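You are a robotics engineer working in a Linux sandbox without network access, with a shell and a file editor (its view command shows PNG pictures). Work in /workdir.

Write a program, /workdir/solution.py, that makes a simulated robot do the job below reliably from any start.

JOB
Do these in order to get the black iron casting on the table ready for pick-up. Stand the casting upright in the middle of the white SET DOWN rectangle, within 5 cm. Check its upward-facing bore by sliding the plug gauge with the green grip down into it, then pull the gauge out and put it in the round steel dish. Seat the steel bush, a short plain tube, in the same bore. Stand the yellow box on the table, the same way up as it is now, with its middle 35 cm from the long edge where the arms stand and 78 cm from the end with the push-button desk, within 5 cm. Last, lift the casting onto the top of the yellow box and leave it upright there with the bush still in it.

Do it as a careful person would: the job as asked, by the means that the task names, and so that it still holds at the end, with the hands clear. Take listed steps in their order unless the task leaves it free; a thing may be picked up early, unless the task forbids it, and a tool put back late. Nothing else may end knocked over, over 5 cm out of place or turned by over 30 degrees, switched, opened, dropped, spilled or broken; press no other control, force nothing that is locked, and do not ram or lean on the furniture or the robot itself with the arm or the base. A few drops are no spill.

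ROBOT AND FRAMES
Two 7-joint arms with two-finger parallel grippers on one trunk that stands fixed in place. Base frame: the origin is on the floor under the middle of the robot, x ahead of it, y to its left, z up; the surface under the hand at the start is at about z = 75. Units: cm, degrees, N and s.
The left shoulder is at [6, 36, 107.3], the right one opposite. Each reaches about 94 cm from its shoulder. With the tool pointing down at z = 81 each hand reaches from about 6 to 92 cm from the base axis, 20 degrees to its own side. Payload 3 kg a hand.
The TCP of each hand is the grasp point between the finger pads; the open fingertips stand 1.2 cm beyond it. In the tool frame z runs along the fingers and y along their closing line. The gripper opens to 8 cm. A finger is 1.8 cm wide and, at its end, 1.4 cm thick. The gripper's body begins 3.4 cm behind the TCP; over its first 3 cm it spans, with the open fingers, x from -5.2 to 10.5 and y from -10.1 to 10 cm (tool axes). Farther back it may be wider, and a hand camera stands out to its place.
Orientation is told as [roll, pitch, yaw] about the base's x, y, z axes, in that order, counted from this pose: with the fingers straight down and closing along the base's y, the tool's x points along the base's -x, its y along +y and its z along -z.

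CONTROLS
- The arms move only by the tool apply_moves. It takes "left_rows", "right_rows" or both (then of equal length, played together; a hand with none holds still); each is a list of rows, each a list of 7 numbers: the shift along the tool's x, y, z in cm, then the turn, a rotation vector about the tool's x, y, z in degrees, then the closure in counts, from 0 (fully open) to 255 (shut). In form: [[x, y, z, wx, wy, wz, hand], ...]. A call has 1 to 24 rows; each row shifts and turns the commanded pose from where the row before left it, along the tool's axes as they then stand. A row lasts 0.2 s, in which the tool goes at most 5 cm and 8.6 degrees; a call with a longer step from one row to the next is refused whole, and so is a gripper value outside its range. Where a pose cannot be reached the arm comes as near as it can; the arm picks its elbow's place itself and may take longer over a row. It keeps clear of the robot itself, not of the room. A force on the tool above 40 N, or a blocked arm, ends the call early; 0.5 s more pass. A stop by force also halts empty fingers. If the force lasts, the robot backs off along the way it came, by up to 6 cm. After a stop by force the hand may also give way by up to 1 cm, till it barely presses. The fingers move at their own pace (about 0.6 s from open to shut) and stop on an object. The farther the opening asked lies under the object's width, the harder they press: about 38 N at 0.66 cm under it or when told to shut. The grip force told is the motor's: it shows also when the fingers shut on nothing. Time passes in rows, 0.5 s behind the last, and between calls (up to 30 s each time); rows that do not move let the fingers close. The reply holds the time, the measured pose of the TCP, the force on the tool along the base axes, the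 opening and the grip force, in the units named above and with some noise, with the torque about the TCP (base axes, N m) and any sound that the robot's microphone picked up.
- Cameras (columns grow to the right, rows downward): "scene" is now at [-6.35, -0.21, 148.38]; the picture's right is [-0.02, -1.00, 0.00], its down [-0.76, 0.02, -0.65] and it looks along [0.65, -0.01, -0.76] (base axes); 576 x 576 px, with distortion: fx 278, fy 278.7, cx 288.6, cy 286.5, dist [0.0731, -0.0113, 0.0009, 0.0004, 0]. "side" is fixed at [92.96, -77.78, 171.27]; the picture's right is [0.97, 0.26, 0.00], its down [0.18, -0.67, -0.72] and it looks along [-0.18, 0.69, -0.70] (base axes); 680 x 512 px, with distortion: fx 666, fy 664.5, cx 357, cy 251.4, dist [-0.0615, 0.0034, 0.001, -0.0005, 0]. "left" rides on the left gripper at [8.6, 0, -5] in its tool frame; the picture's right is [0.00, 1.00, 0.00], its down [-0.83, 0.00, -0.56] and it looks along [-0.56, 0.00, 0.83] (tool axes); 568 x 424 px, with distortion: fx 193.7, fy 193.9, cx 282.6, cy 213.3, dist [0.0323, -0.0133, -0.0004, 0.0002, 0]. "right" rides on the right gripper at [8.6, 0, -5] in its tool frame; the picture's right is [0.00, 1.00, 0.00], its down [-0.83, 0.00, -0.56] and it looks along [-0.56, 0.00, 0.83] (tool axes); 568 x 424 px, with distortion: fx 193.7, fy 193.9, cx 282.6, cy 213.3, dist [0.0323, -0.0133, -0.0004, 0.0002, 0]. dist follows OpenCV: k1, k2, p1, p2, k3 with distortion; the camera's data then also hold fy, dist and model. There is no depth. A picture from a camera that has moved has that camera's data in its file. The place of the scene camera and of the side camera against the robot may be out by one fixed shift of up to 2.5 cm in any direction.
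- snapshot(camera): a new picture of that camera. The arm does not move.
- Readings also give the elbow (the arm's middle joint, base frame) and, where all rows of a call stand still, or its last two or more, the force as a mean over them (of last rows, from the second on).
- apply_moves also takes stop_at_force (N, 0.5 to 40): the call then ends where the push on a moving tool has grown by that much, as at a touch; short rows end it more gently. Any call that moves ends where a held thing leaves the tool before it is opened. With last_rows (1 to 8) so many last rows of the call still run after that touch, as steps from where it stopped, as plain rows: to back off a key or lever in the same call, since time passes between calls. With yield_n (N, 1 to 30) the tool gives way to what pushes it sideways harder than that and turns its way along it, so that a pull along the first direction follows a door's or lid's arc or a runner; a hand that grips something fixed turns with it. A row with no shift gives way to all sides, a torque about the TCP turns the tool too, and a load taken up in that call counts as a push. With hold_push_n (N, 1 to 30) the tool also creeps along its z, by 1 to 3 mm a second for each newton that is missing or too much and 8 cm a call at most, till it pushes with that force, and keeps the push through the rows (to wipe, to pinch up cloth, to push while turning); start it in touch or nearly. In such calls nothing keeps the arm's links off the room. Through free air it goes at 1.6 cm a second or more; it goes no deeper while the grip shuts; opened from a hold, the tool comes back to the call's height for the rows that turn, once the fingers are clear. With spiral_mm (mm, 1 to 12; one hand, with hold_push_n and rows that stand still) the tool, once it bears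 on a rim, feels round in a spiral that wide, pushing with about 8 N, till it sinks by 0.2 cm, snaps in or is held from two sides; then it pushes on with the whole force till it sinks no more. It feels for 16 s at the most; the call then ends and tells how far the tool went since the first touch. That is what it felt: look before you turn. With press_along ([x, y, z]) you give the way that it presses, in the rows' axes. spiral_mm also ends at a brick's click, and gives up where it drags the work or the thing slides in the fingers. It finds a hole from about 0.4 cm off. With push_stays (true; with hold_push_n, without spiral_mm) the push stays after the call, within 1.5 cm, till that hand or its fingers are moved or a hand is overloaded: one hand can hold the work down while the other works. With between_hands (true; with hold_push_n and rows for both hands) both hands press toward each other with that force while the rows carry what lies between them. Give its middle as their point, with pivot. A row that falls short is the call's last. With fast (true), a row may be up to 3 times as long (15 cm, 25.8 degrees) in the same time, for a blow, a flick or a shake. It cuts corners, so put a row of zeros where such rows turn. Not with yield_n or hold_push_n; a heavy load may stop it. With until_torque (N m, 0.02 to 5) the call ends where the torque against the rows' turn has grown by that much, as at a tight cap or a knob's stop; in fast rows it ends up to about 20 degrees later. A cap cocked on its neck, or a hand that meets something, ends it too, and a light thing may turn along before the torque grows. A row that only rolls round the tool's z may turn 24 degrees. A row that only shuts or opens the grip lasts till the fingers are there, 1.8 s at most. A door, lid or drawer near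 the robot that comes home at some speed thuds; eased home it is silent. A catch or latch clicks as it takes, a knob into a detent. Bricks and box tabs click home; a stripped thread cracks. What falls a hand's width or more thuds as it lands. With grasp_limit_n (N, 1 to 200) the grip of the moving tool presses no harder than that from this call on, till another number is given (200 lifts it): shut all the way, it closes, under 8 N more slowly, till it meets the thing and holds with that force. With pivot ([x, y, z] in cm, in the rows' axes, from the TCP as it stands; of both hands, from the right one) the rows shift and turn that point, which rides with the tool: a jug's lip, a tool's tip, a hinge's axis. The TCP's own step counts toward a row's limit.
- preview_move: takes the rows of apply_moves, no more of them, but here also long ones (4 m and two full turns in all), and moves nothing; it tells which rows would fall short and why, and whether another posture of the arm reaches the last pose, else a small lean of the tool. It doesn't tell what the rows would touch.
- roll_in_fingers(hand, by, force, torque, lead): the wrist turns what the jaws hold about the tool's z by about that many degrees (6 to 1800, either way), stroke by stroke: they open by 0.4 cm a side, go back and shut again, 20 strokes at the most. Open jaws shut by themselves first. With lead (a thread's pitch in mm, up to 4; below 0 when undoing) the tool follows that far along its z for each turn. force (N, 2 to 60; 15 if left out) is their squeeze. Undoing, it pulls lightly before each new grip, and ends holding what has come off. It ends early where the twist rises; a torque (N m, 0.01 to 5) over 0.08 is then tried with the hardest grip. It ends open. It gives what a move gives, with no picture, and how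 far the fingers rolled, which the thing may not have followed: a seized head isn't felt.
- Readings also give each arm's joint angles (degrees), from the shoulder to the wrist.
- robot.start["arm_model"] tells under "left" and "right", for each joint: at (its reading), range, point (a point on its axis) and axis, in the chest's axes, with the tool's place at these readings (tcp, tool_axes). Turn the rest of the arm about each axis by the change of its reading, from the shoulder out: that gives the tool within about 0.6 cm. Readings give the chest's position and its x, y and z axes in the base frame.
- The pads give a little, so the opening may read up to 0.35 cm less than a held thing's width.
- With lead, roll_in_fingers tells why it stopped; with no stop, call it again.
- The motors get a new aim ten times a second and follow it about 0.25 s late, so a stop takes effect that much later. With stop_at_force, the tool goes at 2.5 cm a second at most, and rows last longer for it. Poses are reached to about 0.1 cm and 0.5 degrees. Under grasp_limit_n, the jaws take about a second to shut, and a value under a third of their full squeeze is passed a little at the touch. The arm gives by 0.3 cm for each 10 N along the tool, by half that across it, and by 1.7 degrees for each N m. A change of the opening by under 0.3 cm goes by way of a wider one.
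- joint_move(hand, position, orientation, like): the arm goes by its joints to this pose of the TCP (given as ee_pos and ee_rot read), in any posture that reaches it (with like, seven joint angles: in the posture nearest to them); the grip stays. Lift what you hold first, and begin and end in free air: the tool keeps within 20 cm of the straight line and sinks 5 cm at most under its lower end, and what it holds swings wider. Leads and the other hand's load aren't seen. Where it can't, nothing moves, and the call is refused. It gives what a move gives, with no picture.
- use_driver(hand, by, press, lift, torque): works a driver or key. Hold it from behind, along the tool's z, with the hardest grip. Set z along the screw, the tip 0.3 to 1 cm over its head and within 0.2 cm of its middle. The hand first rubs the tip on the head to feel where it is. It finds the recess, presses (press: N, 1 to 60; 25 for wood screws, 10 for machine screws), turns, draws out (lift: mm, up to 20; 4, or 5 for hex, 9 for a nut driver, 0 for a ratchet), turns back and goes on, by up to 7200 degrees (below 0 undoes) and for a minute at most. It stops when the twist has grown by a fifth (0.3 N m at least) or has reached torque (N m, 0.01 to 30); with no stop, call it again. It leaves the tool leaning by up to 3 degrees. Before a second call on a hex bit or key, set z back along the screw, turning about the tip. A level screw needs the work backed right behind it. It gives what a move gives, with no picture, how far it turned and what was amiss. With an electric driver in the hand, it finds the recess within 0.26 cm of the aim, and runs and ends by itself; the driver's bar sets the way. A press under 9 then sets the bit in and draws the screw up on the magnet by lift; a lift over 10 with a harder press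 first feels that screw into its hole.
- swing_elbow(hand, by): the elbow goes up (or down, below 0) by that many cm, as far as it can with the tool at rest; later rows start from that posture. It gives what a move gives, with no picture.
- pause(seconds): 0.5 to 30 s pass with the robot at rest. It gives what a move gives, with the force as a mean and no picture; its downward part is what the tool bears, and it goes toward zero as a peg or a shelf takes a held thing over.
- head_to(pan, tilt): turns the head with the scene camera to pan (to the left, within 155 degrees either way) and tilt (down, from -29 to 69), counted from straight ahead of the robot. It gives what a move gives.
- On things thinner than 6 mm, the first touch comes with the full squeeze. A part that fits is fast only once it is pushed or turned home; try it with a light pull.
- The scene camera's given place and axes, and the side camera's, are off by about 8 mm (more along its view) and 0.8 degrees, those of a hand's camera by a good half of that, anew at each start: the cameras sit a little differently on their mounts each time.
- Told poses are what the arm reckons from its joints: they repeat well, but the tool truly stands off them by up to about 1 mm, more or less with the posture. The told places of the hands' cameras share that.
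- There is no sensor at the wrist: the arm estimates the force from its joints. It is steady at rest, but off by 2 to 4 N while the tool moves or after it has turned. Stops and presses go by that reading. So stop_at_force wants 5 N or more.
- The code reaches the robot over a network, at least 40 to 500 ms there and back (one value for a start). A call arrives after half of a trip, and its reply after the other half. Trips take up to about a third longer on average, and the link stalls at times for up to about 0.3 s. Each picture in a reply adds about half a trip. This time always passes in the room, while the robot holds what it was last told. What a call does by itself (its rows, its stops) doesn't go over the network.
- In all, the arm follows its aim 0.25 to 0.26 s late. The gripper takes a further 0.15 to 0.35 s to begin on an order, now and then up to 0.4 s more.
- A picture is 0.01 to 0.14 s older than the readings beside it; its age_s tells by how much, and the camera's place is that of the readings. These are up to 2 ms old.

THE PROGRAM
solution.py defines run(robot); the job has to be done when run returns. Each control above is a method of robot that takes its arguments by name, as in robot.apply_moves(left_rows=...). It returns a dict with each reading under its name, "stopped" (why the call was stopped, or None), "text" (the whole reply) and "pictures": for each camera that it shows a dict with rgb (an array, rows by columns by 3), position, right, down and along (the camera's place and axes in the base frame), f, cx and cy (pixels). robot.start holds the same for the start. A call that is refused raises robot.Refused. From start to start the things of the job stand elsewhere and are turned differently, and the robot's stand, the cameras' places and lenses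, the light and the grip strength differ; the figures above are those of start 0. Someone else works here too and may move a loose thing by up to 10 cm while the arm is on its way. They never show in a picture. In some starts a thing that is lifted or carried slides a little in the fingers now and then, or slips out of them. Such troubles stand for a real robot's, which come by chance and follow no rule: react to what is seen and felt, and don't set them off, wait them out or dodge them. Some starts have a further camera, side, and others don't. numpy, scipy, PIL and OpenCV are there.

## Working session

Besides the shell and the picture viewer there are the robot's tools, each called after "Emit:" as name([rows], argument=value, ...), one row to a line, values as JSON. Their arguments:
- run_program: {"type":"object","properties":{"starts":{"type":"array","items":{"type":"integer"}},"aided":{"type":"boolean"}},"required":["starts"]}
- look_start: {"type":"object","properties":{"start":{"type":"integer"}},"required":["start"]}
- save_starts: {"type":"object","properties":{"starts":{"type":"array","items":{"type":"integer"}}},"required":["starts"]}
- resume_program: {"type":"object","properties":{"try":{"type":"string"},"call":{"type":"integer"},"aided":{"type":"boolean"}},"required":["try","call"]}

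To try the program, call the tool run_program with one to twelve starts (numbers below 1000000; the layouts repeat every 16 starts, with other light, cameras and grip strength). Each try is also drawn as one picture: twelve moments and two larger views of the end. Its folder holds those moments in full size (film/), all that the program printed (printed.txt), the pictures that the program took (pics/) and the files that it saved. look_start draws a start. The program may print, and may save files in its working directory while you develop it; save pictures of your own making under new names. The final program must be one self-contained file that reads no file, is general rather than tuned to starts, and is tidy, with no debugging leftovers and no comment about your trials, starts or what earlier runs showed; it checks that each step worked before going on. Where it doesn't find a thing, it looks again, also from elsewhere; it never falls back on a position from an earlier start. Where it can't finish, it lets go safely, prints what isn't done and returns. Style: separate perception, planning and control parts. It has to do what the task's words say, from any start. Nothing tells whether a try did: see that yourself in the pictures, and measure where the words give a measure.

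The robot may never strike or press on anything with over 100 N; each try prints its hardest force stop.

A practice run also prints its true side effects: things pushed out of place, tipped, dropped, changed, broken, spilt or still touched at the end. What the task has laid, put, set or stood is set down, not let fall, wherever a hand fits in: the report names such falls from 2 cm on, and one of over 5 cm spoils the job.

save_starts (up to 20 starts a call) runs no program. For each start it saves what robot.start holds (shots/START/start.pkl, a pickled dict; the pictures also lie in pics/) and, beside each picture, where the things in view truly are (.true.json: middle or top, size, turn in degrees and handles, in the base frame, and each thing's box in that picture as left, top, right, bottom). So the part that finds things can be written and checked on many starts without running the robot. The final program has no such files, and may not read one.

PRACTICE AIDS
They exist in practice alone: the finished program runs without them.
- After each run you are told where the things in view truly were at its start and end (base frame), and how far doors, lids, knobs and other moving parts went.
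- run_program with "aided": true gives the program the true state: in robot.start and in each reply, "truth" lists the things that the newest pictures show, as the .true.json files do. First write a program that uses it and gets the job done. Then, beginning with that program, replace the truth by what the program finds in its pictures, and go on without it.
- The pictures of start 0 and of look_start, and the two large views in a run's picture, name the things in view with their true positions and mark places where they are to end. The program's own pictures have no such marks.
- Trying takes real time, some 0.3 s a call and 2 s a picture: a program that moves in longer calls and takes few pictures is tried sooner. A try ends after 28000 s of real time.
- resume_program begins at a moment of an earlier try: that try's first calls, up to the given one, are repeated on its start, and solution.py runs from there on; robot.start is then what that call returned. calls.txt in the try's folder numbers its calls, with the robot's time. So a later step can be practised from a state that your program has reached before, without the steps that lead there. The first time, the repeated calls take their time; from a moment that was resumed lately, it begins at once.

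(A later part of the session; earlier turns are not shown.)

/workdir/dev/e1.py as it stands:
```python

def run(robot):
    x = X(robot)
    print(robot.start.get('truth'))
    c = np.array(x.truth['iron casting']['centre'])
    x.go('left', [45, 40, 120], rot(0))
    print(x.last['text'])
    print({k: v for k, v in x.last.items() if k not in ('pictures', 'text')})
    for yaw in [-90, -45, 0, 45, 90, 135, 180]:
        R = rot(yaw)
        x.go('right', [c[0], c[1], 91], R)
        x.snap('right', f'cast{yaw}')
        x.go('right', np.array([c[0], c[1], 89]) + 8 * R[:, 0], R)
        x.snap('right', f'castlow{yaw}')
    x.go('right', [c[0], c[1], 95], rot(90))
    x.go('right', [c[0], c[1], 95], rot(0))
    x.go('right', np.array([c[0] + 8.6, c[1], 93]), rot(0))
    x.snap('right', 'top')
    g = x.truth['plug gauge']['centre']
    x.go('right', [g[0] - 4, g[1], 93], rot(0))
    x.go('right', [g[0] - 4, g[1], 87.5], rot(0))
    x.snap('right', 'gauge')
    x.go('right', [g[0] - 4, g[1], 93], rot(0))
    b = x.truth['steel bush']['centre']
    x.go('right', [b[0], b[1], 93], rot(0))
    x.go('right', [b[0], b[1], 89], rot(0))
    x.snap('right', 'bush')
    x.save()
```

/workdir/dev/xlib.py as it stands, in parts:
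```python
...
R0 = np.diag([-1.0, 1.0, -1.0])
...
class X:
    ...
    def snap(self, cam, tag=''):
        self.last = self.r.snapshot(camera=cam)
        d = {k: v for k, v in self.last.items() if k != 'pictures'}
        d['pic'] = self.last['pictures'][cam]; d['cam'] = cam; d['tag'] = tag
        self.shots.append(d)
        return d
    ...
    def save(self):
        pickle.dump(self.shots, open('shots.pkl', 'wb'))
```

```bash
cd /workdir; ls -R runs | head -40; cut -c1-400 runs/002_start0/printed.txt | head -50; cat runs/002_start0/calls.txt | cut -c1-300
```

```text
runs:
002_start0

runs/002_start0:
calls.txt
film
film.png
pics
printed.txt
solution.py

runs/002_start0/film:
00_0s.png
01_0s.png
02_0s.png
03_6s.png
04_6s.png
05_6s.png
06_6s.png
07_6s.png
08_6s.png
09_7s.png
10_7s.png
11_7s.png

runs/002_start0/pics:
000_left.json
000_left.png
000_right.json
000_right.png
000_scene.json
000_scene.png
000_side.json
000_side.png
004_right.json
004_right.png
[{'name': 'iron casting', 'centre': [43.8, -7.3, 79.9], 'size': [15.0, 10.0, 9.9], 'yaw': -53.0, 'tilt': 0, 'foot_top_z': [75.0, 84.9]}, {'name': 'fixture table set-down area', 'top': [66.0, 12.0, 75.0], 'size': [21.6, 42.0], 'yaw': -180.0}, {'name': 'plug gauge', 'centre': [46.2, 7.0, 80.2], 'size': [3.2, 3.2, 10.4], 'yaw': 77.0, 'tilt': 0, 'foot_top_z': [75.0, 85.4]}, {'name': 'bore', 'top': [41
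go left [ 45.  40. 120.] err [ 0.   -0.03 -0.05] 0.22 F [1.7, -2.4, -1.9] T [0.29, 0.22, 0.08] w 8.0 0.1 q [4.5, -30.8, -8.2, 129.8, -4.0, 80.7, -2.0] t 1.9 []
clock: 1.9
left_ee_pos: [45.0, 39.97, 119.95]
left_ee_rot: [-0.2, -0.1, 0.0]
left_wrist_force: [1.7, -2.4, -1.9]
left_torque: [0.29, 0.22, 0.08]
left_gripper_width: 8.0
left_finger_force: 0.1
left_joint angles: [4.5, -30.8, -8.2, 129.8, -4.0, 80.7, -2.0]
left_elbow: [-3.11, 37.91, 138.62]
right_ee_pos: [46.85, -26.49, 117.46]
right_ee_rot: [0.1, -0.1, -0.1]
right_wrist_force: [-0.1, 0.0, 0.2]
right_torque: [-0.09, 0.18, -0.04]
right_gripper_width: 8.0
right_finger_force: 0.1
right_joint angles: [5.6, -25.7, 6.3, 129.4, 2.8, 76.1, 10.6]
right_elbow: [-0.41, -35.73, 139.3]
left joints allow a turn about the tool's z of: [270.0, -190.0]
chest position: [0.02, -0.01, 107.28]
chest axes: [[1.0, 0.0001, -0.0002], [-0.0001, 1.0, 0.0002], [0.0002, -0.0002, 1.0]]
head pan, tilt: [-1.2, 49.5]
{'stopped': None, 'clock': 1.9, 'left_ee_pos': [45.0, 39.97, 119.95], 'left_ee_rot': [-0.2, -0.1, 0.0], 'left_wrist_force': [1.7, -2.4, -1.9], 'left_torque': [0.29, 0.22, 0.08], 'left_gripper_width': 8.0, 'left_finger_force': 0.1, 'left_joint angles': [4.5, -30.8, -8.2, 129.8, -4.0, 80.7, -2.0], 'left_elbow': [-3.11, 37.91, 138.62], 'right_ee_pos': [46.85, -26.49, 117.46], 'right_ee_rot': [0.1, -0
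go right [43.8 -7.3 91. ] err [ 0.03 -0.07 -0.11] 0.37 F [-2.7, -1.6, -0.9] T [0.14, -0.17, -0.08] w 8.0 0.0 q [-56.7, -46.3, 93.8, 137.2, 58.7, 57.5, 87.4] t 6.2 []
Traceback (most recent call last):
  File "solution.py", line 73, in run
    x.go('right', np.array([c[0], c[1], 89]) + 8 * R[:, 0], R)
    ~~~~^^^^^^^^^^^^^^^^^^^^^^^^^^^^^^^^^^^^^^^^^^^^^^^^^^^^^^
  File "solution.py", line 40, in go
    self.play(h, self.rows(h, p, R, step, turn), **kw)
                 ~~~~~~~~~^^^^^^^^^^^^^^^^^^^^^
  File "solution.py", line 22, in rows
    p0, Ra = start if start is not None else self.pose(h)
                                             ~~~~~~~~~^^^
  File "solution.py", line 19, in pose
    e = self.last[h + '_ee_rot']
        ~~~~~~~~~^^^^^^^^^^^^^^^
KeyError: 'right_ee_rot'
1 1.9 s apply_moves
2 6.2 s apply_moves
3 6.6 s snapshot
```

```bash
cd /workdir/dev && python3 - <<'EOF'
s=open('xlib.py').read()
s=s.replace("""        self.last = self.r.snapshot(camera=cam)
        d = {k: v for k, v in self.last.items() if k != 'pictures'}
        d['pic'] = self.last['pictures'][cam]; d['cam'] = cam; d['tag'] = tag""","""        got = self.r.snapshot(camera=cam)
        if 'truth' in got: self.last['truth'] = got['truth']
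        d = {k: v for k, v in self.last.items() if k != 'pictures'}
        d['keys'] = list(got)
        d['pic'] = got['pictures'][cam]; d['cam'] = cam; d['tag'] = tag""")
open('xlib.py','w').write(s)
s=open('e1.py').read()
s=s.replace("    print(robot.start.get('truth'))\n","").replace("    print(x.last['text'])\n","").replace("    print({k: v for k, v in x.last.items() if k not in ('pictures', 'text')})\n","")
open('e1.py','w').write(s)
EOF
cat xlib.py e1.py > ../solution.py
```

```text
(no output)
```

Emit:
run_program(starts=[0], aided=true)

```text
start 0: the program ran to its end; ended at 50 s after 40 calls; force stops 0; side effects: none; picture: runs/003_start0/film.png
truly, at the start (base frame, cm): iron casting middle [43.8, -7.3, 79.9], turned -53.0 degrees; fixture table set-down area top [66.0, 12.0, 75.0], turned -180.0 degrees; plug gauge middle [46.2, 7.0, 80.2], turned 77.0 degrees; bore top [41.4, -4.7, 76.2], turned -53.0 degrees; steel parts dish middle [43.7, 25.0, 77.1], turned 170.0 degrees; steel bush middle [57.4, -18.4, 77.6], turned 65.0 degrees; yellow box middle [83.9, -29.7, 85.8], turned 89.0 degrees; fixture table top [88.0, -2.0, 75.0], turned -180.0 degrees
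truly, at the end (base frame, cm): iron casting middle [43.8, -7.3, 79.9], turned -53.0 degrees; fixture table set-down area top [66.0, 12.0, 75.0], turned -180.0 degrees; plug gauge middle [46.2, 7.0, 80.2], turned 77.0 degrees; bore top [41.4, -4.7, 76.2], turned -53.0 degrees; steel parts dish middle [43.7, 25.0, 77.1], turned 170.0 degrees; steel bush middle [57.4, -18.4, 77.6], turned 65.0 degrees; yellow box middle [83.9, -29.7, 85.8], turned 89.0 degrees; fixture table top [88.0, -2.0, 75.0], turned -180.0 degrees; washer middle [80.0, -14.3, 75.1], turned -180.0 degrees; spanner middle [88.5, -8.6, 75.4], turned -177.0 degrees; marker pen middle [90.5, -13.8, 75.9], turned 176.0 degrees; sponge middle [91.5, -1.3, 76.6]; outer green start button middle [62.5, 43.7, 81.8], slid to -0.0 (shut 0.0, open 0.4); bush tray middle [87.5, 10.7, 76.1], turned -180.0 degrees
truly, parts that move: outer green start button slides from 0 (shut) to 4 (open) mm: -0 at the start, -0 to -0 on the way, -0 at the end; blue reset button slides from 0 (shut) to 4 (open) mm: -0 at the start, -0 to -0 on the way, -0 at the end
[]
go right [ 38.14 -12.96  89.  ] err [-0.04  0.1  -0.01] 0.14 F [1.5, 1.2, 0.3] T [-0.33, 0.21, -0.12] w 8.0 0.0 q [-35.6, -18.6, 77.2, 155.3, 34.2, 33.6, -33.6] t 20.5 []
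go right [43.8 -7.3 91. ] err [ 0.05 -0.16 -0.02] 0.33 F [0.8, 0.6, 1.1] T [-0.3, 0.07, 0.0] w 8.0 0.0 q [-69.7, -10.3, 108.1, 141.5, 16.3, 36.7, -64.5] t 23.1 []
go right [ 43.8 -15.3  89. ] err [-0.13  0.15 -0.08] 0.33 F [0.9, 1.8, 3.0] T [-0.44, 0.19, 0.01] w 8.0 0.1 q [-69.4, 2.1, 97.6, 150.8, -3.9, 29.3, -58.3] t 24.8 []
go right [43.8 -7.3 91. ] err [ 0.01 -0.02 -0.01] 0.17 F [1.5, 1.7, 1.6] T [-0.33, 0.22, -0.02] w 8.0 0.0 q [-40.8, 14.4, 76.3, 141.1, -23.4, 37.9, -81.2] t 27.4 []
go right [ 49.46 -12.96  89.  ] err [ 0.01 -0.08  0.  ] 0.17 F [0.7, 2.6, 2.9] T [-0.55, 0.03, -0.02] w 8.0 0.1 q [-39.0, 20.1, 64.8, 137.5, -30.4, 37.8, -85.6] t 29.0 []
go right [43.8 -7.3 91. ] err [ 0.    0.01 -0.02] 0.25 F [1.3, 1.6, 2.0] T [-0.46, 0.14, -0.09] w 8.0 0.0 q [-45.6, 23.0, 80.8, 140.2, -35.8, 41.5, -117.4] t 31.5 []
go right [51.8 -7.3 89. ] err [ 0.05 -0.04 -0.04] 0.14 F [0.4, 2.3, 2.3] T [-0.36, -0.14, -0.14] w 8.0 0.0 q [-31.1, 32.8, 63.7, 126.5, -42.2, 46.2, -119.3] t 33.3 []
go right [43.8 -7.3 95. ] err [-0.01  0.11  0.  ] 0.3 F [1.5, 0.7, 2.2] T [-0.2, 0.03, -0.04] w 8.0 0.0 q [-37.6, -7.4, 75.3, 140.6, 11.1, 41.6, -60.8] t 37.0 []
go right [43.8 -7.3 95. ] err [-0.04 -0.07 -0.03] 0.44 F [1.1, -0.2, -0.1] T [-0.12, -0.02, 0.06] w 8.0 0.0 q [-48.3, -22.3, 85.9, 139.3, 30.8, 46.9, 15.3] t 40.2 []
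go right [52.4 -7.3 93. ] err [ 0.02  0.05 -0.01] 0.62 F [-1.7, -0.7, 0.9] T [-0.11, -0.05, 0.03] w 8.0 0.0 q [-82.7, -27.9, 112.4, 125.1, 34.7, 49.5, 7.4] t 41.4 []
go right [42.2  7.  93. ] err [ 0.01  0.06 -0.01] 0.22 F [0.8, -0.5, -0.6] T [-0.12, 0.16, -0.12] w 8.0 0.0 q [-67.6, -30.2, 114.6, 121.8, 36.2, 50.7, 25.7] t 43.6 []
go right [42.2  7.  87.5] err [ 0.06 -0.02 -0.07] 0.22 F [0.2, -0.4, 0.7] T [-0.06, -0.14, -0.08] w 8.0 0.1 q [-73.4, -35.6, 122.1, 122.1, 43.5, 46.0, 21.1] t 44.9 []
go right [42.2  7.  93. ] err [ 0.03  0.   -0.01] 0.37 F [0.2, -0.2, 0.0] T [-0.13, 0.1, -0.18] w 8.0 0.1 q [-67.6, -29.9, 114.7, 122.1, 35.8, 50.3, 25.4] t 46.5 []
go right [ 57.4 -18.4  93. ] err [-0.13 -0.03  0.04] 0.25 F [1.3, 0.7, 0.8] T [-0.17, 0.17, 0.0] w 8.0 0.2 q [-94.4, -27.2, 111.5, 126.3, 34.7, 48.7, -5.0] t 48.8 []
go right [ 57.4 -18.4  89. ] err [ 0.05 -0.08  0.01] 0.2 F [-0.1, 0.1, -0.3] T [-0.08, -0.02, -0.04] w 8.0 0.2 q [-99.8, -31.5, 118.1, 126.2, 40.3, 45.4, -8.3] t 49.8 []
```

```bash
cd /workdir; ls runs/003_start0; head -20 runs/003_start0/printed.txt; python3 - <<'EOF'
import pickle,cv2,numpy as np
S=pickle.load(open('runs/003_start0/shots.pkl','rb'))
print(S[0]['keys'])
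ims=[]
for d in S:
    if d['tag'].startswith('cast') and not d['tag'].startswith('castlow') or d['tag']=='top':
        im=d['pic']['rgb'][:,:,::-1][20:320,130:430]
        im=(255*(im/255.)**0.6).astype(np.uint8)
        im=cv2.resize(im,(450,450),interpolation=cv2.INTER_CUBIC); cv2.putText(im,d['tag'],(10,30),0,0.8,(0,0,255),2); ims.append(im)
cv2.imwrite('v/a.png',np.vstack([np.hstack(ims[:4]),np.hstack(ims[4:8])]))
EOF
```

```text
calls.txt
film
film.png
pics
printed.txt
shots.pkl
solution.py
go left [ 45.  40. 120.] err [-0.02 -0.01  0.04] 0.14 F [0.9, -1.2, -1.6] T [0.19, 0.21, 0.08] w 8.0 0.1 q [4.5, -30.7, -8.1, 129.6, -4.1, 80.9, -1.8] t 2.1 []
go right [43.8 -7.3 91. ] err [ 0.07 -0.14 -0.04] 0.22 F [-2.1, -2.6, -1.0] T [0.2, -0.14, 0.07] w 8.0 0.1 q [-56.7, -46.5, 93.6, 137.2, 59.0, 57.7, 87.0] t 6.4 []
go right [43.8  0.7 89. ] err [ 0.    0.04 -0.02] 0.22 F [-0.5, -1.4, -1.0] T [0.01, 0.17, -0.09] w 8.0 0.1 q [-61.4, -49.6, 102.7, 127.0, 60.6, 58.5, 94.8] t 8.0 []
go right [43.8 -7.3 91. ] err [-0.08  0.05  0.01] 0.32 F [0.8, -1.5, 0.4] T [0.06, 0.17, -0.22] w 8.0 0.1 q [-56.9, -38.0, 95.3, 138.3, 51.9, 51.3, 45.9] t 10.5 []
go right [38.14 -1.64 89.  ] err [ 0.1  -0.02 -0.05] 0.22 F [-0.5, -1.4, -1.0] T [-0.09, -0.01, 0.09] w 8.0 0.0 q [-49.6, -39.7, 99.0, 138.8, 55.4, 49.7, 54.0] t 12.2 []
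go right [43.8 -7.3 91. ] err [-0.03 -0.03  0.02] 0.22 F [0.2, 0.0, 0.5] T [-0.16, -0.09, -0.05] w 8.0 0.0 q [-58.4, -28.5, 97.4, 139.4, 42.3, 45.0, 7.2] t 14.6 []
go right [35.8 -7.3 89. ] err [ 0.01 -0.01 -0.02] 0.41 F [1.0, 0.7, 0.0] T [-0.26, 0.24, -0.07] w 8.0 0.0 q [-38.3, -28.7, 88.5, 150.6, 47.7, 40.4, 10.5] t 16.4 []
go right [43.8 -7.3 91. ] err [0.06 0.05 0.04] 0.42 F [0.3, 1.3, 1.5] T [-0.44, 0.08, -0.1] w 8.0 0.2 q [-62.5, -18.3, 101.4, 140.4, 28.6, 39.9, -28.6] t 18.9 []
go right [ 38.14 -12.96  89.  ] err [-0.04  0.1  -0.01] 0.14 F [1.5, 1.2, 0.3] T [-0.33, 0.21, -0.12] w 8.0 0.0 q [-35.6, -18.6, 77.2, 155.3, 34.2, 33.6, -33.6] t 20.5 []
go right [43.8 -7.3 91. ] err [ 0.05 -0.16 -0.02] 0.33 F [0.8, 0.6, 1.1] T [-0.3, 0.07, 0.0] w 8.0 0.0 q [-69.7, -10.3, 108.1, 141.5, 16.3, 36.7, -64.5] t 23.1 []
go right [ 43.8 -15.3  89. ] err [-0.13  0.15 -0.08] 0.33 F [0.9, 1.8, 3.0] T [-0.44, 0.19, 0.01] w 8.0 0.1 q [-69.4, 2.1, 97.6, 150.8, -3.9, 29.3, -58.3] t 24.8 []
go right [43.8 -7.3 91. ] err [ 0.01 -0.02 -0.01] 0.17 F [1.5, 1.7, 1.6] T [-0.33, 0.22, -0.02] w 8.0 0.0 q [-40.8, 14.4, 76.3, 141.1, -23.4, 37.9, -81.2] t 27.4 []
go right [ 49.46 -12.96  89.  ] err [ 0.01 -0.08  0.  ] 0.17 F [0.7, 2.6, 2.9] T [-0.55, 0.03, -0.02] w 8.0 0.1 q [-39.0, 20.1, 64.8, 137.5, -30.4, 37.8, -85.6] t 29.0 []
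go right [43.8 -7.3 91. ] err [ 0.    0.01 -0.02] 0.25 F [1.3, 1.6, 2.0] T [-0.46, 0.14, -0.09] w 8.0 0.0 q [-45.6, 23.0, 80.8, 140.2, -35.8, 41.5, -117.4] t 31.5 []
go right [51.8 -7.3 89. ] err [ 0.05 -0.04 -0.04] 0.14 F [0.4, 2.3, 2.3] T [-0.36, -0.14, -0.14] w 8.0 0.0 q [-31.1, 32.8, 63.7, 126.5, -42.2, 46.2, -119.3] t 33.3 []
go right [43.8 -7.3 95. ] err [-0.01  0.11  0.  ] 0.3 F [1.5, 0.7, 2.2] T [-0.2, 0.03, -0.04] w 8.0 0.0 q [-37.6, -7.4, 75.3, 140.6, 11.1, 41.6, -60.8] t 37.0 []
go right [43.8 -7.3 95. ] err [-0.04 -0.07 -0.03] 0.44 F [1.1, -0.2, -0.1] T [-0.12, -0.02, 0.06] w 8.0 0.0 q [-48.3, -22.3, 85.9, 139.3, 30.8, 46.9, 15.3] t 40.2 []
go right [52.4 -7.3 93. ] err [ 0.02  0.05 -0.01] 0.62 F [-1.7, -0.7, 0.9] T [-0.11, -0.05, 0.03] w 8.0 0.0 q [-82.7, -27.9, 112.4, 125.1, 34.7, 49.5, 7.4] t 41.4 []
go right [42.2  7.  93. ] err [ 0.01  0.06 -0.01] 0.22 F [0.8, -0.5, -0.6] T [-0.12, 0.16, -0.12] w 8.0 0.0 q [-67.6, -30.2, 114.6, 121.8, 36.2, 50.7, 25.7] t 43.6 []
go right [42.2  7.  87.5] err [ 0.06 -0.02 -0.07] 0.22 F [0.2, -0.4, 0.7] T [-0.06, -0.14, -0.08] w 8.0 0.1 q [-73.4, -35.6, 122.1, 122.1, 43.5, 46.0, 21.1] t 44.9 []
['stopped', 'text', 'taken', 'truth', 'pictures']
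```

View /workdir/v/a.png

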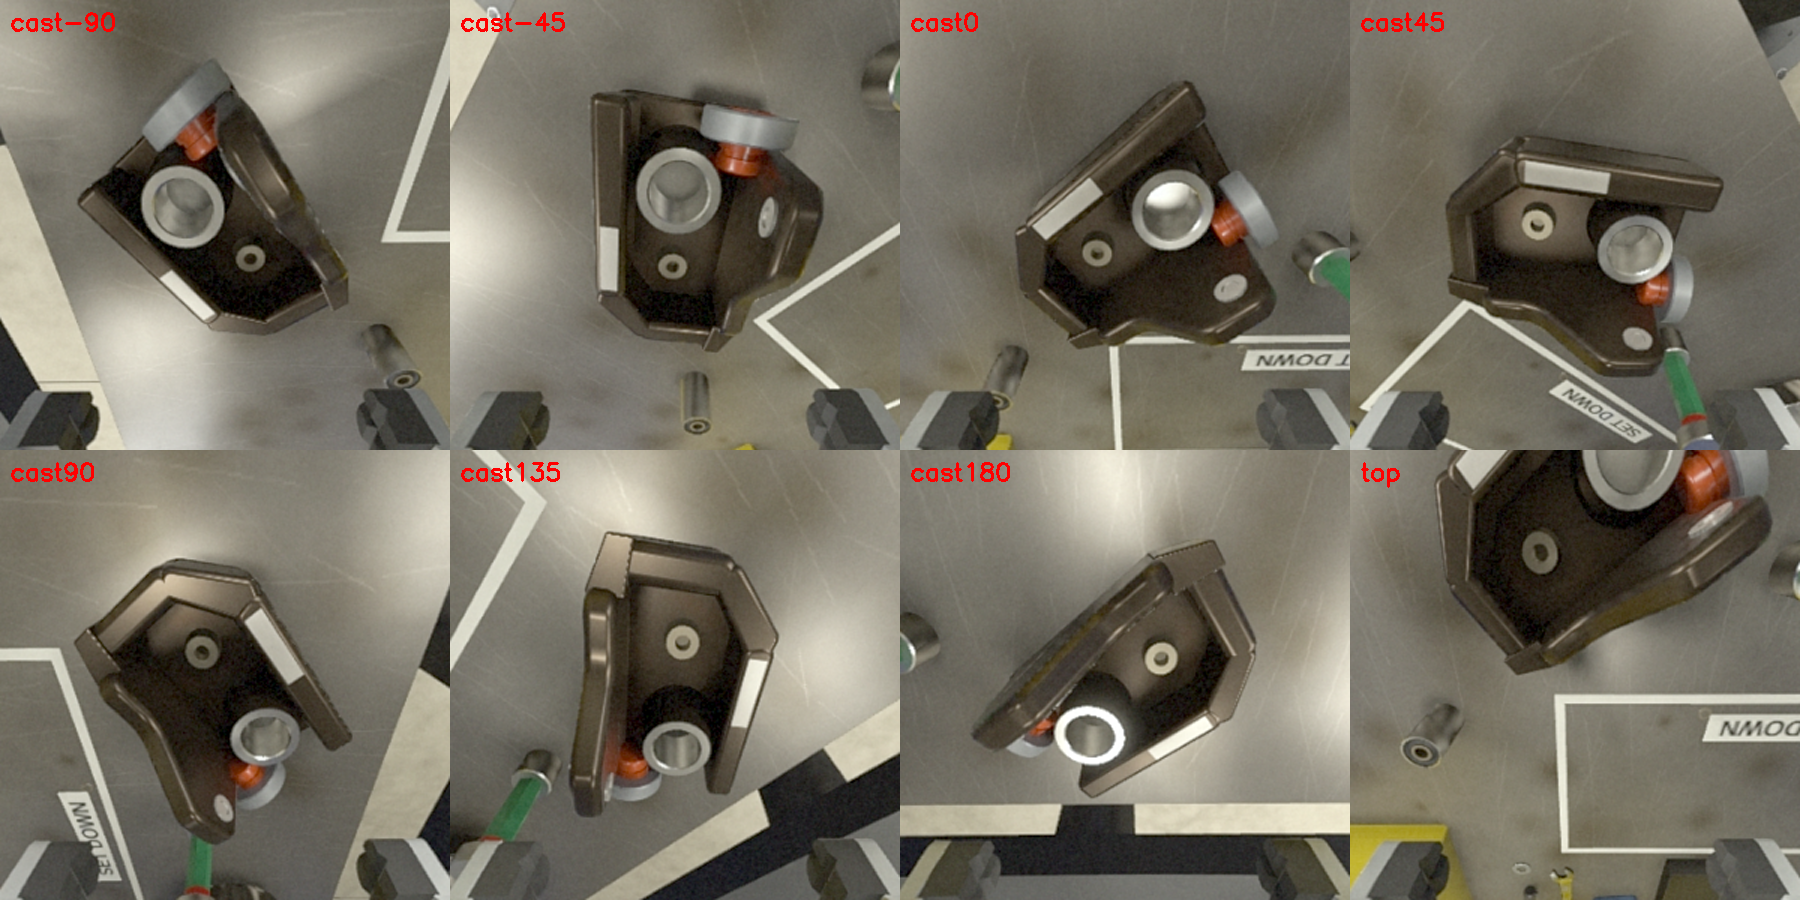

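```bash
cd /workdir; python3 - <<'EOF'
import pickle,cv2,numpy as np
S=pickle.load(open('runs/003_start0/shots.pkl','rb'))
print(S[0]['keys'])
ims=[]
for d in S:
    if d['tag'].startswith('castlow') or d['tag']=='gauge':
        im=d['pic']['rgb'][:,:,::-1][124:424,130:430]
        im=(255*(im/255.)**0.6).astype(np.uint8)
        im=cv2.resize(im,(450,450),interpolation=cv2.INTER_CUBIC); cv2.putText(im,d['tag'],(10,30),0,0.8,(0,0,255),2); ims.append(im)
cv2.imwrite('v/a.png',np.vstack([np.hstack(ims[:4]),np.hstack(ims[4:8])]))
EOF
```

```text
['stopped', 'text', 'taken', 'truth', 'pictures']
```

View /workdir/v/a.png

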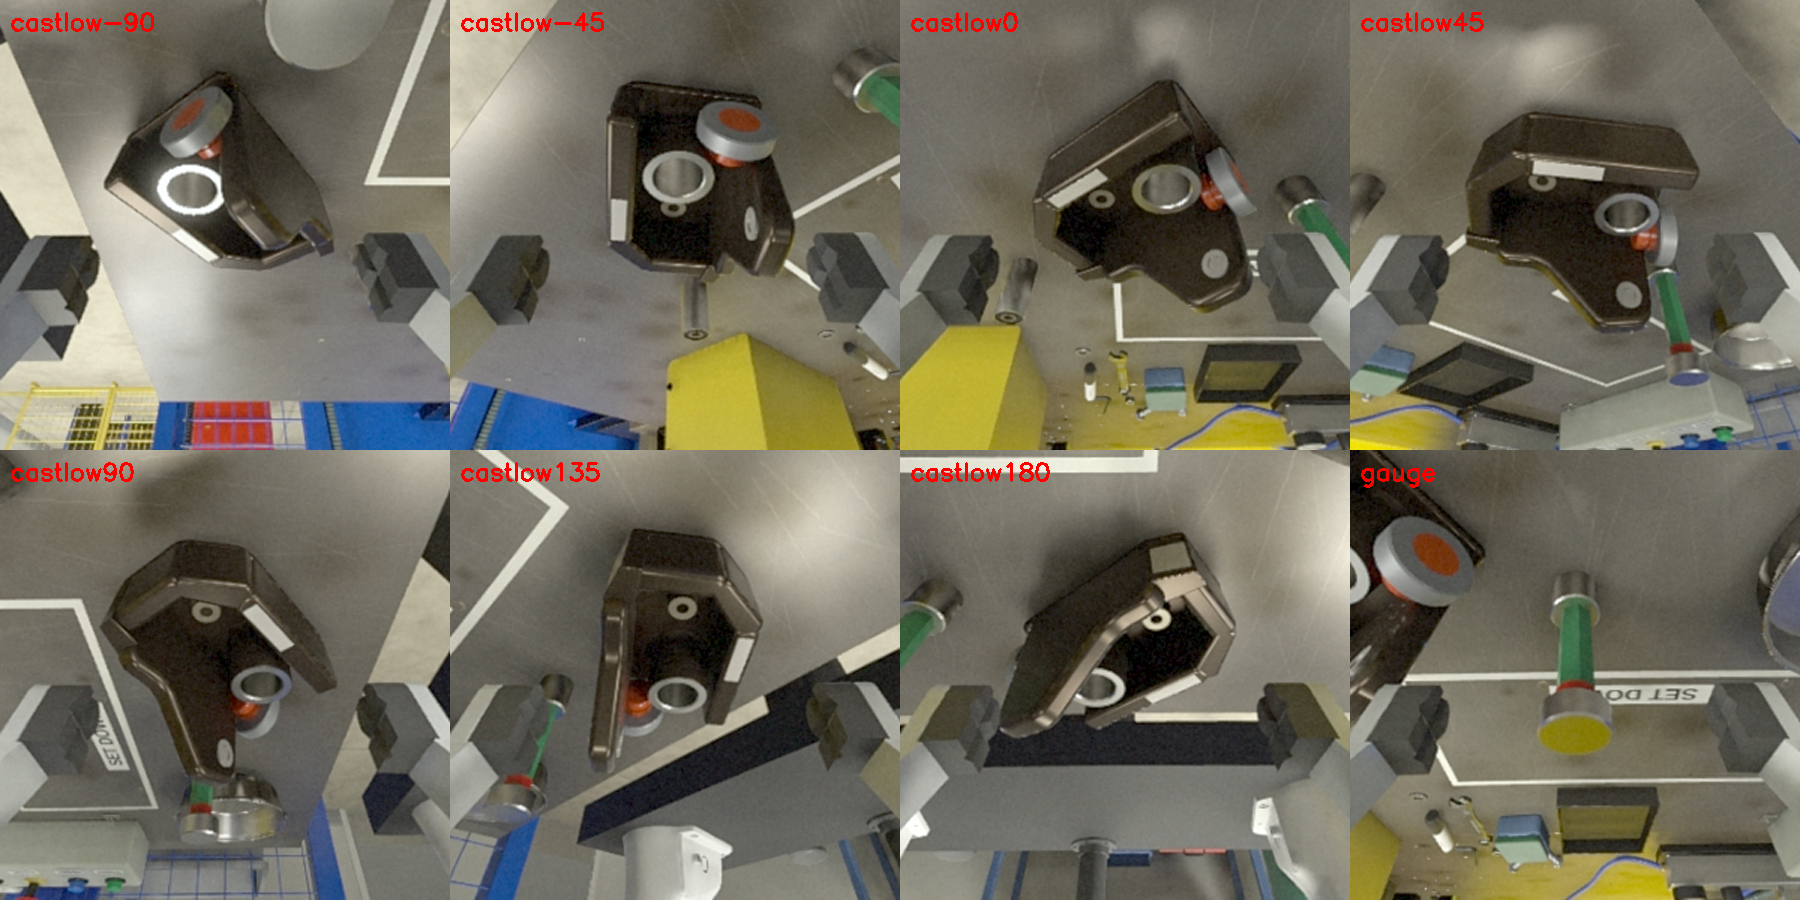

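```bash
cd /workdir/dev && cat > geo.py <<'EOF'
import numpy as np, cv2, pickle
from scipy.spatial.transform import Rotation as Ro
from scipy.optimize import least_squares
from scipy.ndimage import map_coordinates
np.set_printoptions(precision=2, suppress=True, linewidth=200)
class V:
    def __init__(s, pic, mount=np.zeros(6)):
        s.rgb=pic['rgb']; s.g=cv2.cvtColor(s.rgb,cv2.COLOR_RGB2GRAY).astype(np.float32)
        R=np.array([pic['right'],pic['down'],pic['along']],float).T
        u,_,vt=np.linalg.svd(R); s.R0=u@vt; s.p0=np.array(pic['position'],float)
        s.f=np.array([pic['f'],pic['fy']]); s.c=np.array([pic['cx'],pic['cy']]); s.d=np.array(pic['dist'],float)
        s.set(mount)
    def set(s,m):
        s.R=s.R0@Ro.from_rotvec(np.radians(m[3:6])).as_matrix(); s.p=s.p0+s.R0@m[:3]
    def proj(s,P):
        q=(np.asarray(P,float)-s.p)@s.R
        z=np.maximum(q[...,2],1e-3); x=q[...,0]/z; y=q[...,1]/z; r=x*x+y*y
        k1,k2,p1,p2,k3=s.d; k=1+r*(k1+r*(k2+r*k3))
        u=np.stack([x*k+2*p1*x*y+p2*(r+2*x*x), y*k+p1*(r+2*y*y)+2*p2*x*y],-1)*s.f+s.c
        u[r>4.2]=-1e4
        return u
    def ray(s,u):
        K=np.array([[s.f[0],0,s.c[0]],[0,s.f[1],s.c[1]],[0,0,1]])
        u=np.asarray(u,float)
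        n=cv2.undistortPointsIter(u.reshape(-1,1,2),K,s.d,None,None,(3,30,1e-6)).reshape(u.shape)
        d=np.concatenate([n,np.ones(n.shape[:-1]+(1,))],-1)@s.R.T
        return d/np.linalg.norm(d,axis=-1,keepdims=True)
    def plane(s,u,z):
        d=s.ray(u); return s.p+d*((z-s.p[2])/d[...,2])[...,None]
    def warp(s,o,ex,ey,nx,ny,img=None):
        P=np.asarray(o)+np.arange(nx)[None,:,None]*np.asarray(ex)+np.arange(ny)[:,None,None]*np.asarray(ey)
        u=s.proj(P).astype(np.float32)
        return cv2.remap(s.rgb if img is None else img,u[...,0],u[...,1],cv2.INTER_CUBIC)
def gam(im,g=0.6): return (255*(np.clip(im,0,255)/255.)**g).astype(np.uint8)
EOF
cat > m1.py <<'EOF'
from geo import *
S=pickle.load(open('../runs/003_start0/shots.pkl','rb'))
vs=[V(d['pic']) for d in S if d['tag'].startswith('cast')]
a=np.linspace(0,2*np.pi,48,endpoint=False); E=np.stack([np.cos(a),np.sin(a),0*a],1)
def edges(v,c,r,w,sign):
    t=np.linspace(-w,w,41)
    P=c+(r+t)[None,:,None]*E[:,None,:]
    u=v.proj(P); g=map_coordinates(np.sqrt(v.g),[u[...,1],u[...,0]],order=3)
    d=sign*np.gradient(g,axis=1); i=d[:,1:-1].argmax(1)+1
    return u[np.arange(len(a)),i], d.max(1)
x=np.array([41.4,-4.7,81.0,2.1,0,0,0,0,0,0.])
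for it,w in enumerate([0.8,0.6,0.4,0.3,0.2,0.2]):
    obs=[]
    for v in vs:
        v.set(x[4:]); u,s=edges(v,x[:3],x[3],w,-1); obs.append(u[s>np.percentile(s,30)])
    def res(x):
        o=[]
        for v,u in zip(vs,obs):
            v.set(x[4:]); P=v.plane(u,x[2]); o.append(np.linalg.norm(P[:,:2]-x[:2],axis=1)-x[3])
        return np.concatenate(o+[x[4:]*0.05])
    r=least_squares(res,x,loss='cauchy',f_scale=0.05); x=r.x; print(x,np.median(abs(r.fun)))
# table-plane texture check
for z in [74.4,74.6,74.8,75,75.2,75.4,75.6]:
    ims=[]
    for v in vs:
        v.set(x[4:]); im=v.warp([52,-12,z],[0.1,0,0],[0,0.1,0],80,80,v.g); ims.append(im)
    ims=np.array([cv2.GaussianBlur(i,(0,0),1.5)-cv2.GaussianBlur(i,(0,0),6) for i in ims]); print(z,(np.median(ims,0)**2).mean())
np.save('m0.npy',x)
EOF
python3 m1.py
```

```text
[41.5  -4.94 81.53  2.18  0.11  1.15 -0.08 -0.08  0.02  0.24] 0.0527677057869087
[41.5  -4.95 81.54  2.2  -0.01  1.01 -0.12 -0.66  0.4   0.49] 0.024454637898840087
[41.5  -4.96 81.74  2.2   0.01  1.14 -0.28 -0.62  0.31  0.43] 0.020823262557501998
[41.5  -4.96 81.64  2.2   0.03  1.09 -0.2  -0.6   0.25  0.4 ] 0.017013034111054592
[41.51 -4.95 81.44  2.2   0.06  0.99 -0.03 -0.56  0.15  0.39] 0.019894919019725288
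[41.51 -4.95 81.51  2.2   0.05  1.03 -0.09 -0.56  0.18  0.4 ] 0.019847377091944507
74.4 7.1413746
74.6 7.111488
74.8 8.035712
75 10.204183
75.2 13.748817
75.4 20.798384
75.6 40.647972
```

```bash
cd /workdir/dev && cat > m2.py <<'EOF'
from geo import *
S=pickle.load(open('../runs/003_start0/shots.pkl','rb'))
vs=[V(d['pic']) for d in S if d['tag'].startswith('cast')]
x=np.load('m0.npy')
for z in np.arange(75.4,76.6,0.1):
    ims=[]
    for v in vs:
        v.set(x[4:]); im=v.warp([52,-12,z],[0.1,0,0],[0,0.1,0],80,80,v.g); ims.append(im)
    ims=np.array([cv2.GaussianBlur(i,(0,0),1.5)-cv2.GaussianBlur(i,(0,0),6) for i in ims]); print(round(z,1),(np.median(ims,0)**2).mean())
EOF
python3 m2.py
```

```text
75.4 20.798384
75.5 28.546907
75.6 40.647972
75.7 58.99282
75.8 80.49577
75.9 108.31621
76.0 140.79025
76.1 174.3503
76.2 204.1852
76.3 235.93715
76.4 272.60062
76.5 308.03415
```

```bash
cd /workdir/dev && cat > m2.py <<'EOF'
from geo import *
S=pickle.load(open('../runs/003_start0/shots.pkl','rb'))
vs=[V(d['pic']) for d in S]
x=np.load('m0.npy')
ims=[]
for v in vs[:16]:
    v.set(np.zeros(6)); im=v.warp([82,38,75],[0,-0.125,0],[-0.125,0,0],450,280); ims.append(gam(im))
cv2.imwrite('../v/a.png',np.vstack([np.hstack(ims[4*k:4*k+4]) for k in range(4)])[:,:,::-1])
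EOF
python3 m2.py
```

```text
(no output)
```

View /workdir/v/a.png

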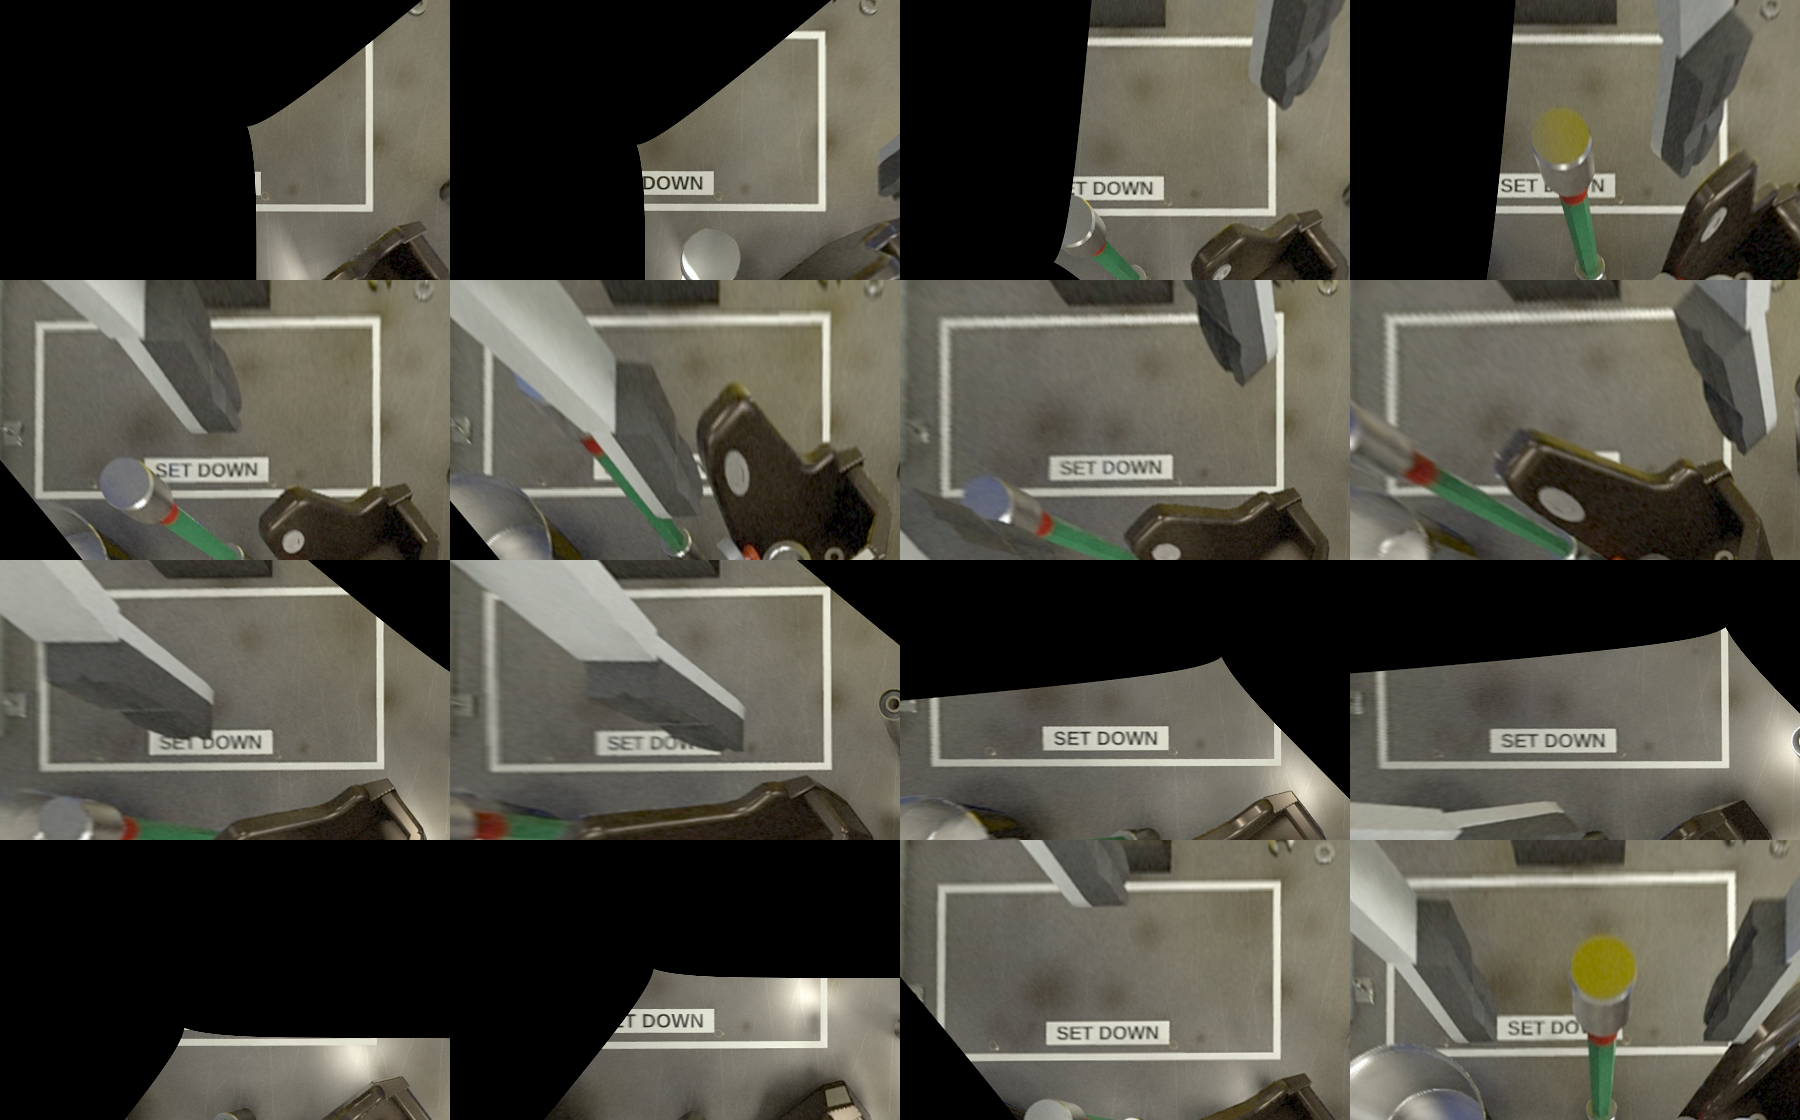

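```bash
cd /workdir/dev && cat > m2.py <<'EOF'
from geo import *
from scipy.ndimage import gaussian_filter1d
S=pickle.load(open('../runs/003_start0/shots.pkl','rb'))
vs=[V(d['pic']) for d in S]
def sides(x,n=24):
    cx,cy,th,a,b=x[:5]; c,s=np.cos(np.radians(th)),np.sin(np.radians(th)); ex=np.array([c,s,0]); ey=np.array([-s,c,0]); o=np.array([cx,cy,75])
    P=[];N=[];T=[]
    for sg in (-1,1):
        for t in np.linspace(-b+1.5,b-1.5,2*n): P.append(o+sg*a*ex+t*ey); N.append(ex); T.append(ey)
        for t in np.linspace(-a+1.5,a-1.5,n): P.append(o+sg*b*ey+t*ex); N.append(ey); T.append(ex)
    return np.array(P),np.array(N),np.array(T)
def ridge(v,P,N,w):
    t=np.arange(-w-1.2,w+1.21,0.05)
    u=v.proj(P[:,None]+t[None,:,None]*N[:,None]); g=map_coordinates(np.log(v.g+10),[u[...,1],u[...,0]],order=1,cval=np.nan)
    g=gaussian_filter1d(g,3,axis=1)
    k=18
    r=np.minimum(g[:,k:-k]-g[:,:-2*k],g[:,k:-k]-g[:,2*k:]); r=np.nan_to_num(r,nan=-9)
    i=r.argmax(1); sc=r.max(1)
    out=[];idx=[]
    for j in np.where(sc>0.25)[0]:
        c=i[j]+k; seg=np.exp(g[j,c-k:c+k+1]); base=np.linspace(seg[0],seg[-1],len(seg)); wv=np.maximum(seg-base-0.3*(seg-base).max(),0)
        tc=(wv*t[c-k:c+k+1]).sum()/wv.sum(); out.append(P[j]+tc*N[j]); idx.append(j)
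    return np.array(idx,int), v.proj(np.array(out).reshape(-1,3))
x=np.array([66,12,0,10.8,21,0,0,0,0,0,0.])
for w in [1.5,0.8,0.4,0.4]:
    obs=[]
    P,N,T=sides(x)
    for v in vs:
        v.set(x[5:]); obs.append(ridge(v,P,N,w))
    def res(x,per=False):
        P,N,T=sides(x); o=[]
        for v,(i,u) in zip(vs,obs):
            v.set(x[5:]); a=v.proj(P[i]); b=v.proj(P[i]+0.1*T[i])-a; b/=np.linalg.norm(b,axis=1,keepdims=True)+1e-9
            o.append((u-a)[:,0]*b[:,1]-(u-a)[:,1]*b[:,0])
        return o if per else np.concatenate(o)
    r=least_squares(res,x,loss='cauchy',f_scale=0.3); x=r.x; print(x,np.median(abs(r.fun)),len(r.fun))
print([round(float(np.median(abs(o))),2) for o in res(x,True)])
m=x[5:]; np.save('mount0.npy',m); print('base offset', vs[4].R0@m[:3])
vs=vs[:15]
a=np.linspace(0,2*np.pi,48,endpoint=False); E=np.stack([np.cos(a),np.sin(a),0*a],1)
def edges(v,c,r,w,sign):
    t=np.linspace(-w,w,41)
    P=c+(r+t)[None,:,None]*E[:,None,:]
    u=v.proj(P); g=map_coordinates(v.g,[u[...,1],u[...,0]],order=3)
    d=sign*np.gradient(g,axis=1); i=d[:,1:-1].argmax(1)+1
    return u[np.arange(len(a)),i], d.max(1)
x=np.array([41.4,-4.8,80.5,2.2])
for it,w in enumerate([0.6,0.4,0.3,0.2,0.2]):
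    obs=[]
    for v in vs:
        v.set(m); u,s=edges(v,x[:3],x[3],w,-1); obs.append(u[s>np.percentile(s,30)])
    def res(x):
        return np.concatenate([np.linalg.norm(v.plane(u,x[2])[:,:2]-x[:2],axis=1)-x[3] for v,u in zip(vs,obs)])
    r=least_squares(res,x,loss='cauchy',f_scale=0.05); x=r.x; print(x,np.median(abs(r.fun)))
for v,u in zip(vs,obs):
    r=least_squares(lambda y: np.linalg.norm(v.plane(u,x[2])[:,:2]-y[:2],axis=1)-y[2],[x[0],x[1],2.2],loss='cauchy',f_scale=0.05); print(r.x)
EOF
python3 m2.py
```

```text
[66.14 11.52 -0.28 10.38 20.47  0.11  0.22  1.26 -0.37 -0.05  0.46] 0.16628375136052698 1379
[66.14 11.51 -0.28 10.38 20.47  0.11  0.22  1.27 -0.36 -0.05  0.46] 0.16039171457222864 1354
[66.14 11.51 -0.28 10.38 20.47  0.11  0.22  1.27 -0.36 -0.05  0.46] 0.15965998863067649 1348
[66.14 11.51 -0.28 10.38 20.47  0.11  0.22  1.27 -0.36 -0.05  0.46] 0.15967689144851605 1348
[0.26, 0.09, 0.1, 0.2, 0.1, 0.26, 0.1, 0.5, 0.11, 0.14, 0.16, 0.18, 1.19, 0.04, 0.16, 0.26, 0.41]
base offset [ 0.9   0.11 -0.92]
[41.51 -4.95 79.95  2.15] 0.02596391404500409
[41.52 -4.95 79.92  2.15] 0.021882256548150014
[41.52 -4.95 79.92  2.15] 0.01655780876051338
[41.52 -4.95 79.92  2.15] 0.019802251806164684
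[41.52 -4.95 79.92  2.15] 0.019892789336547256
[41.52 -4.96  2.16]
[41.49 -4.93  2.17]
[41.53 -4.98  2.16]
[41.52 -4.98  2.16]
[41.54 -4.93  2.16]
[41.54 -4.97  2.17]
[41.5  -4.96  2.15]
[41.55 -4.93  2.16]
[41.5  -4.95  2.15]
[41.52 -5.08  2.15]
[41.49 -4.91  2.16]
[41.54 -4.94  2.15]
[41.45 -4.89  2.16]
[41.54 -4.93  2.12]
[41.54 -4.93  2.15]
```

```bash
cd /workdir/dev && cat > m3.py <<'EOF'
from geo import *
S=pickle.load(open('../runs/003_start0/shots.pkl','rb'))
m=np.load('mount0.npy')
vs=[V(d['pic'],m) for d in S[:15]]
th=np.radians(-53.28); ex=np.array([np.cos(th),np.sin(th),0]); ey=np.array([-np.sin(th),np.cos(th),0]); o=np.array([41.52,-4.95,0])
ims=[]
s=1/32
for z in [75.0,76.2,79.4,79.9,80.5,81.2,82.2,83.5,84.9]:
    st=np.array([v.warp(o+[0,0,z]-6*ex+7*ey,ex*s,-ey*s,32*18,32*13) for v in vs])
    im=gam(np.median(st,0) if z>75.1 else np.max(st,0),0.55).copy()
    for k in range(18):
        cv2.line(im,(32*k,0),(32*k,8),(0,255,0),1); cv2.putText(im,str(k-6),(32*k-5,22),0,0.35,(0,255,0),1)
        for j in range(13): im[32*j,32*k]=(0,255,0)
    for k in range(13): cv2.line(im,(0,32*k),(8,32*k),(0,255,0),1); cv2.putText(im,str(7-k),(10,32*k+4),0,0.35,(0,255,0),1)
    cv2.putText(im,str(z),(480,400),0,0.8,(255,0,0),2); ims.append(im)
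cv2.imwrite('../v/a.png',np.vstack([np.hstack(ims[3*k:3*k+3]) for k in range(3)])[:,:,::-1])
EOF
python3 m3.py
```

```text
(no output)
```

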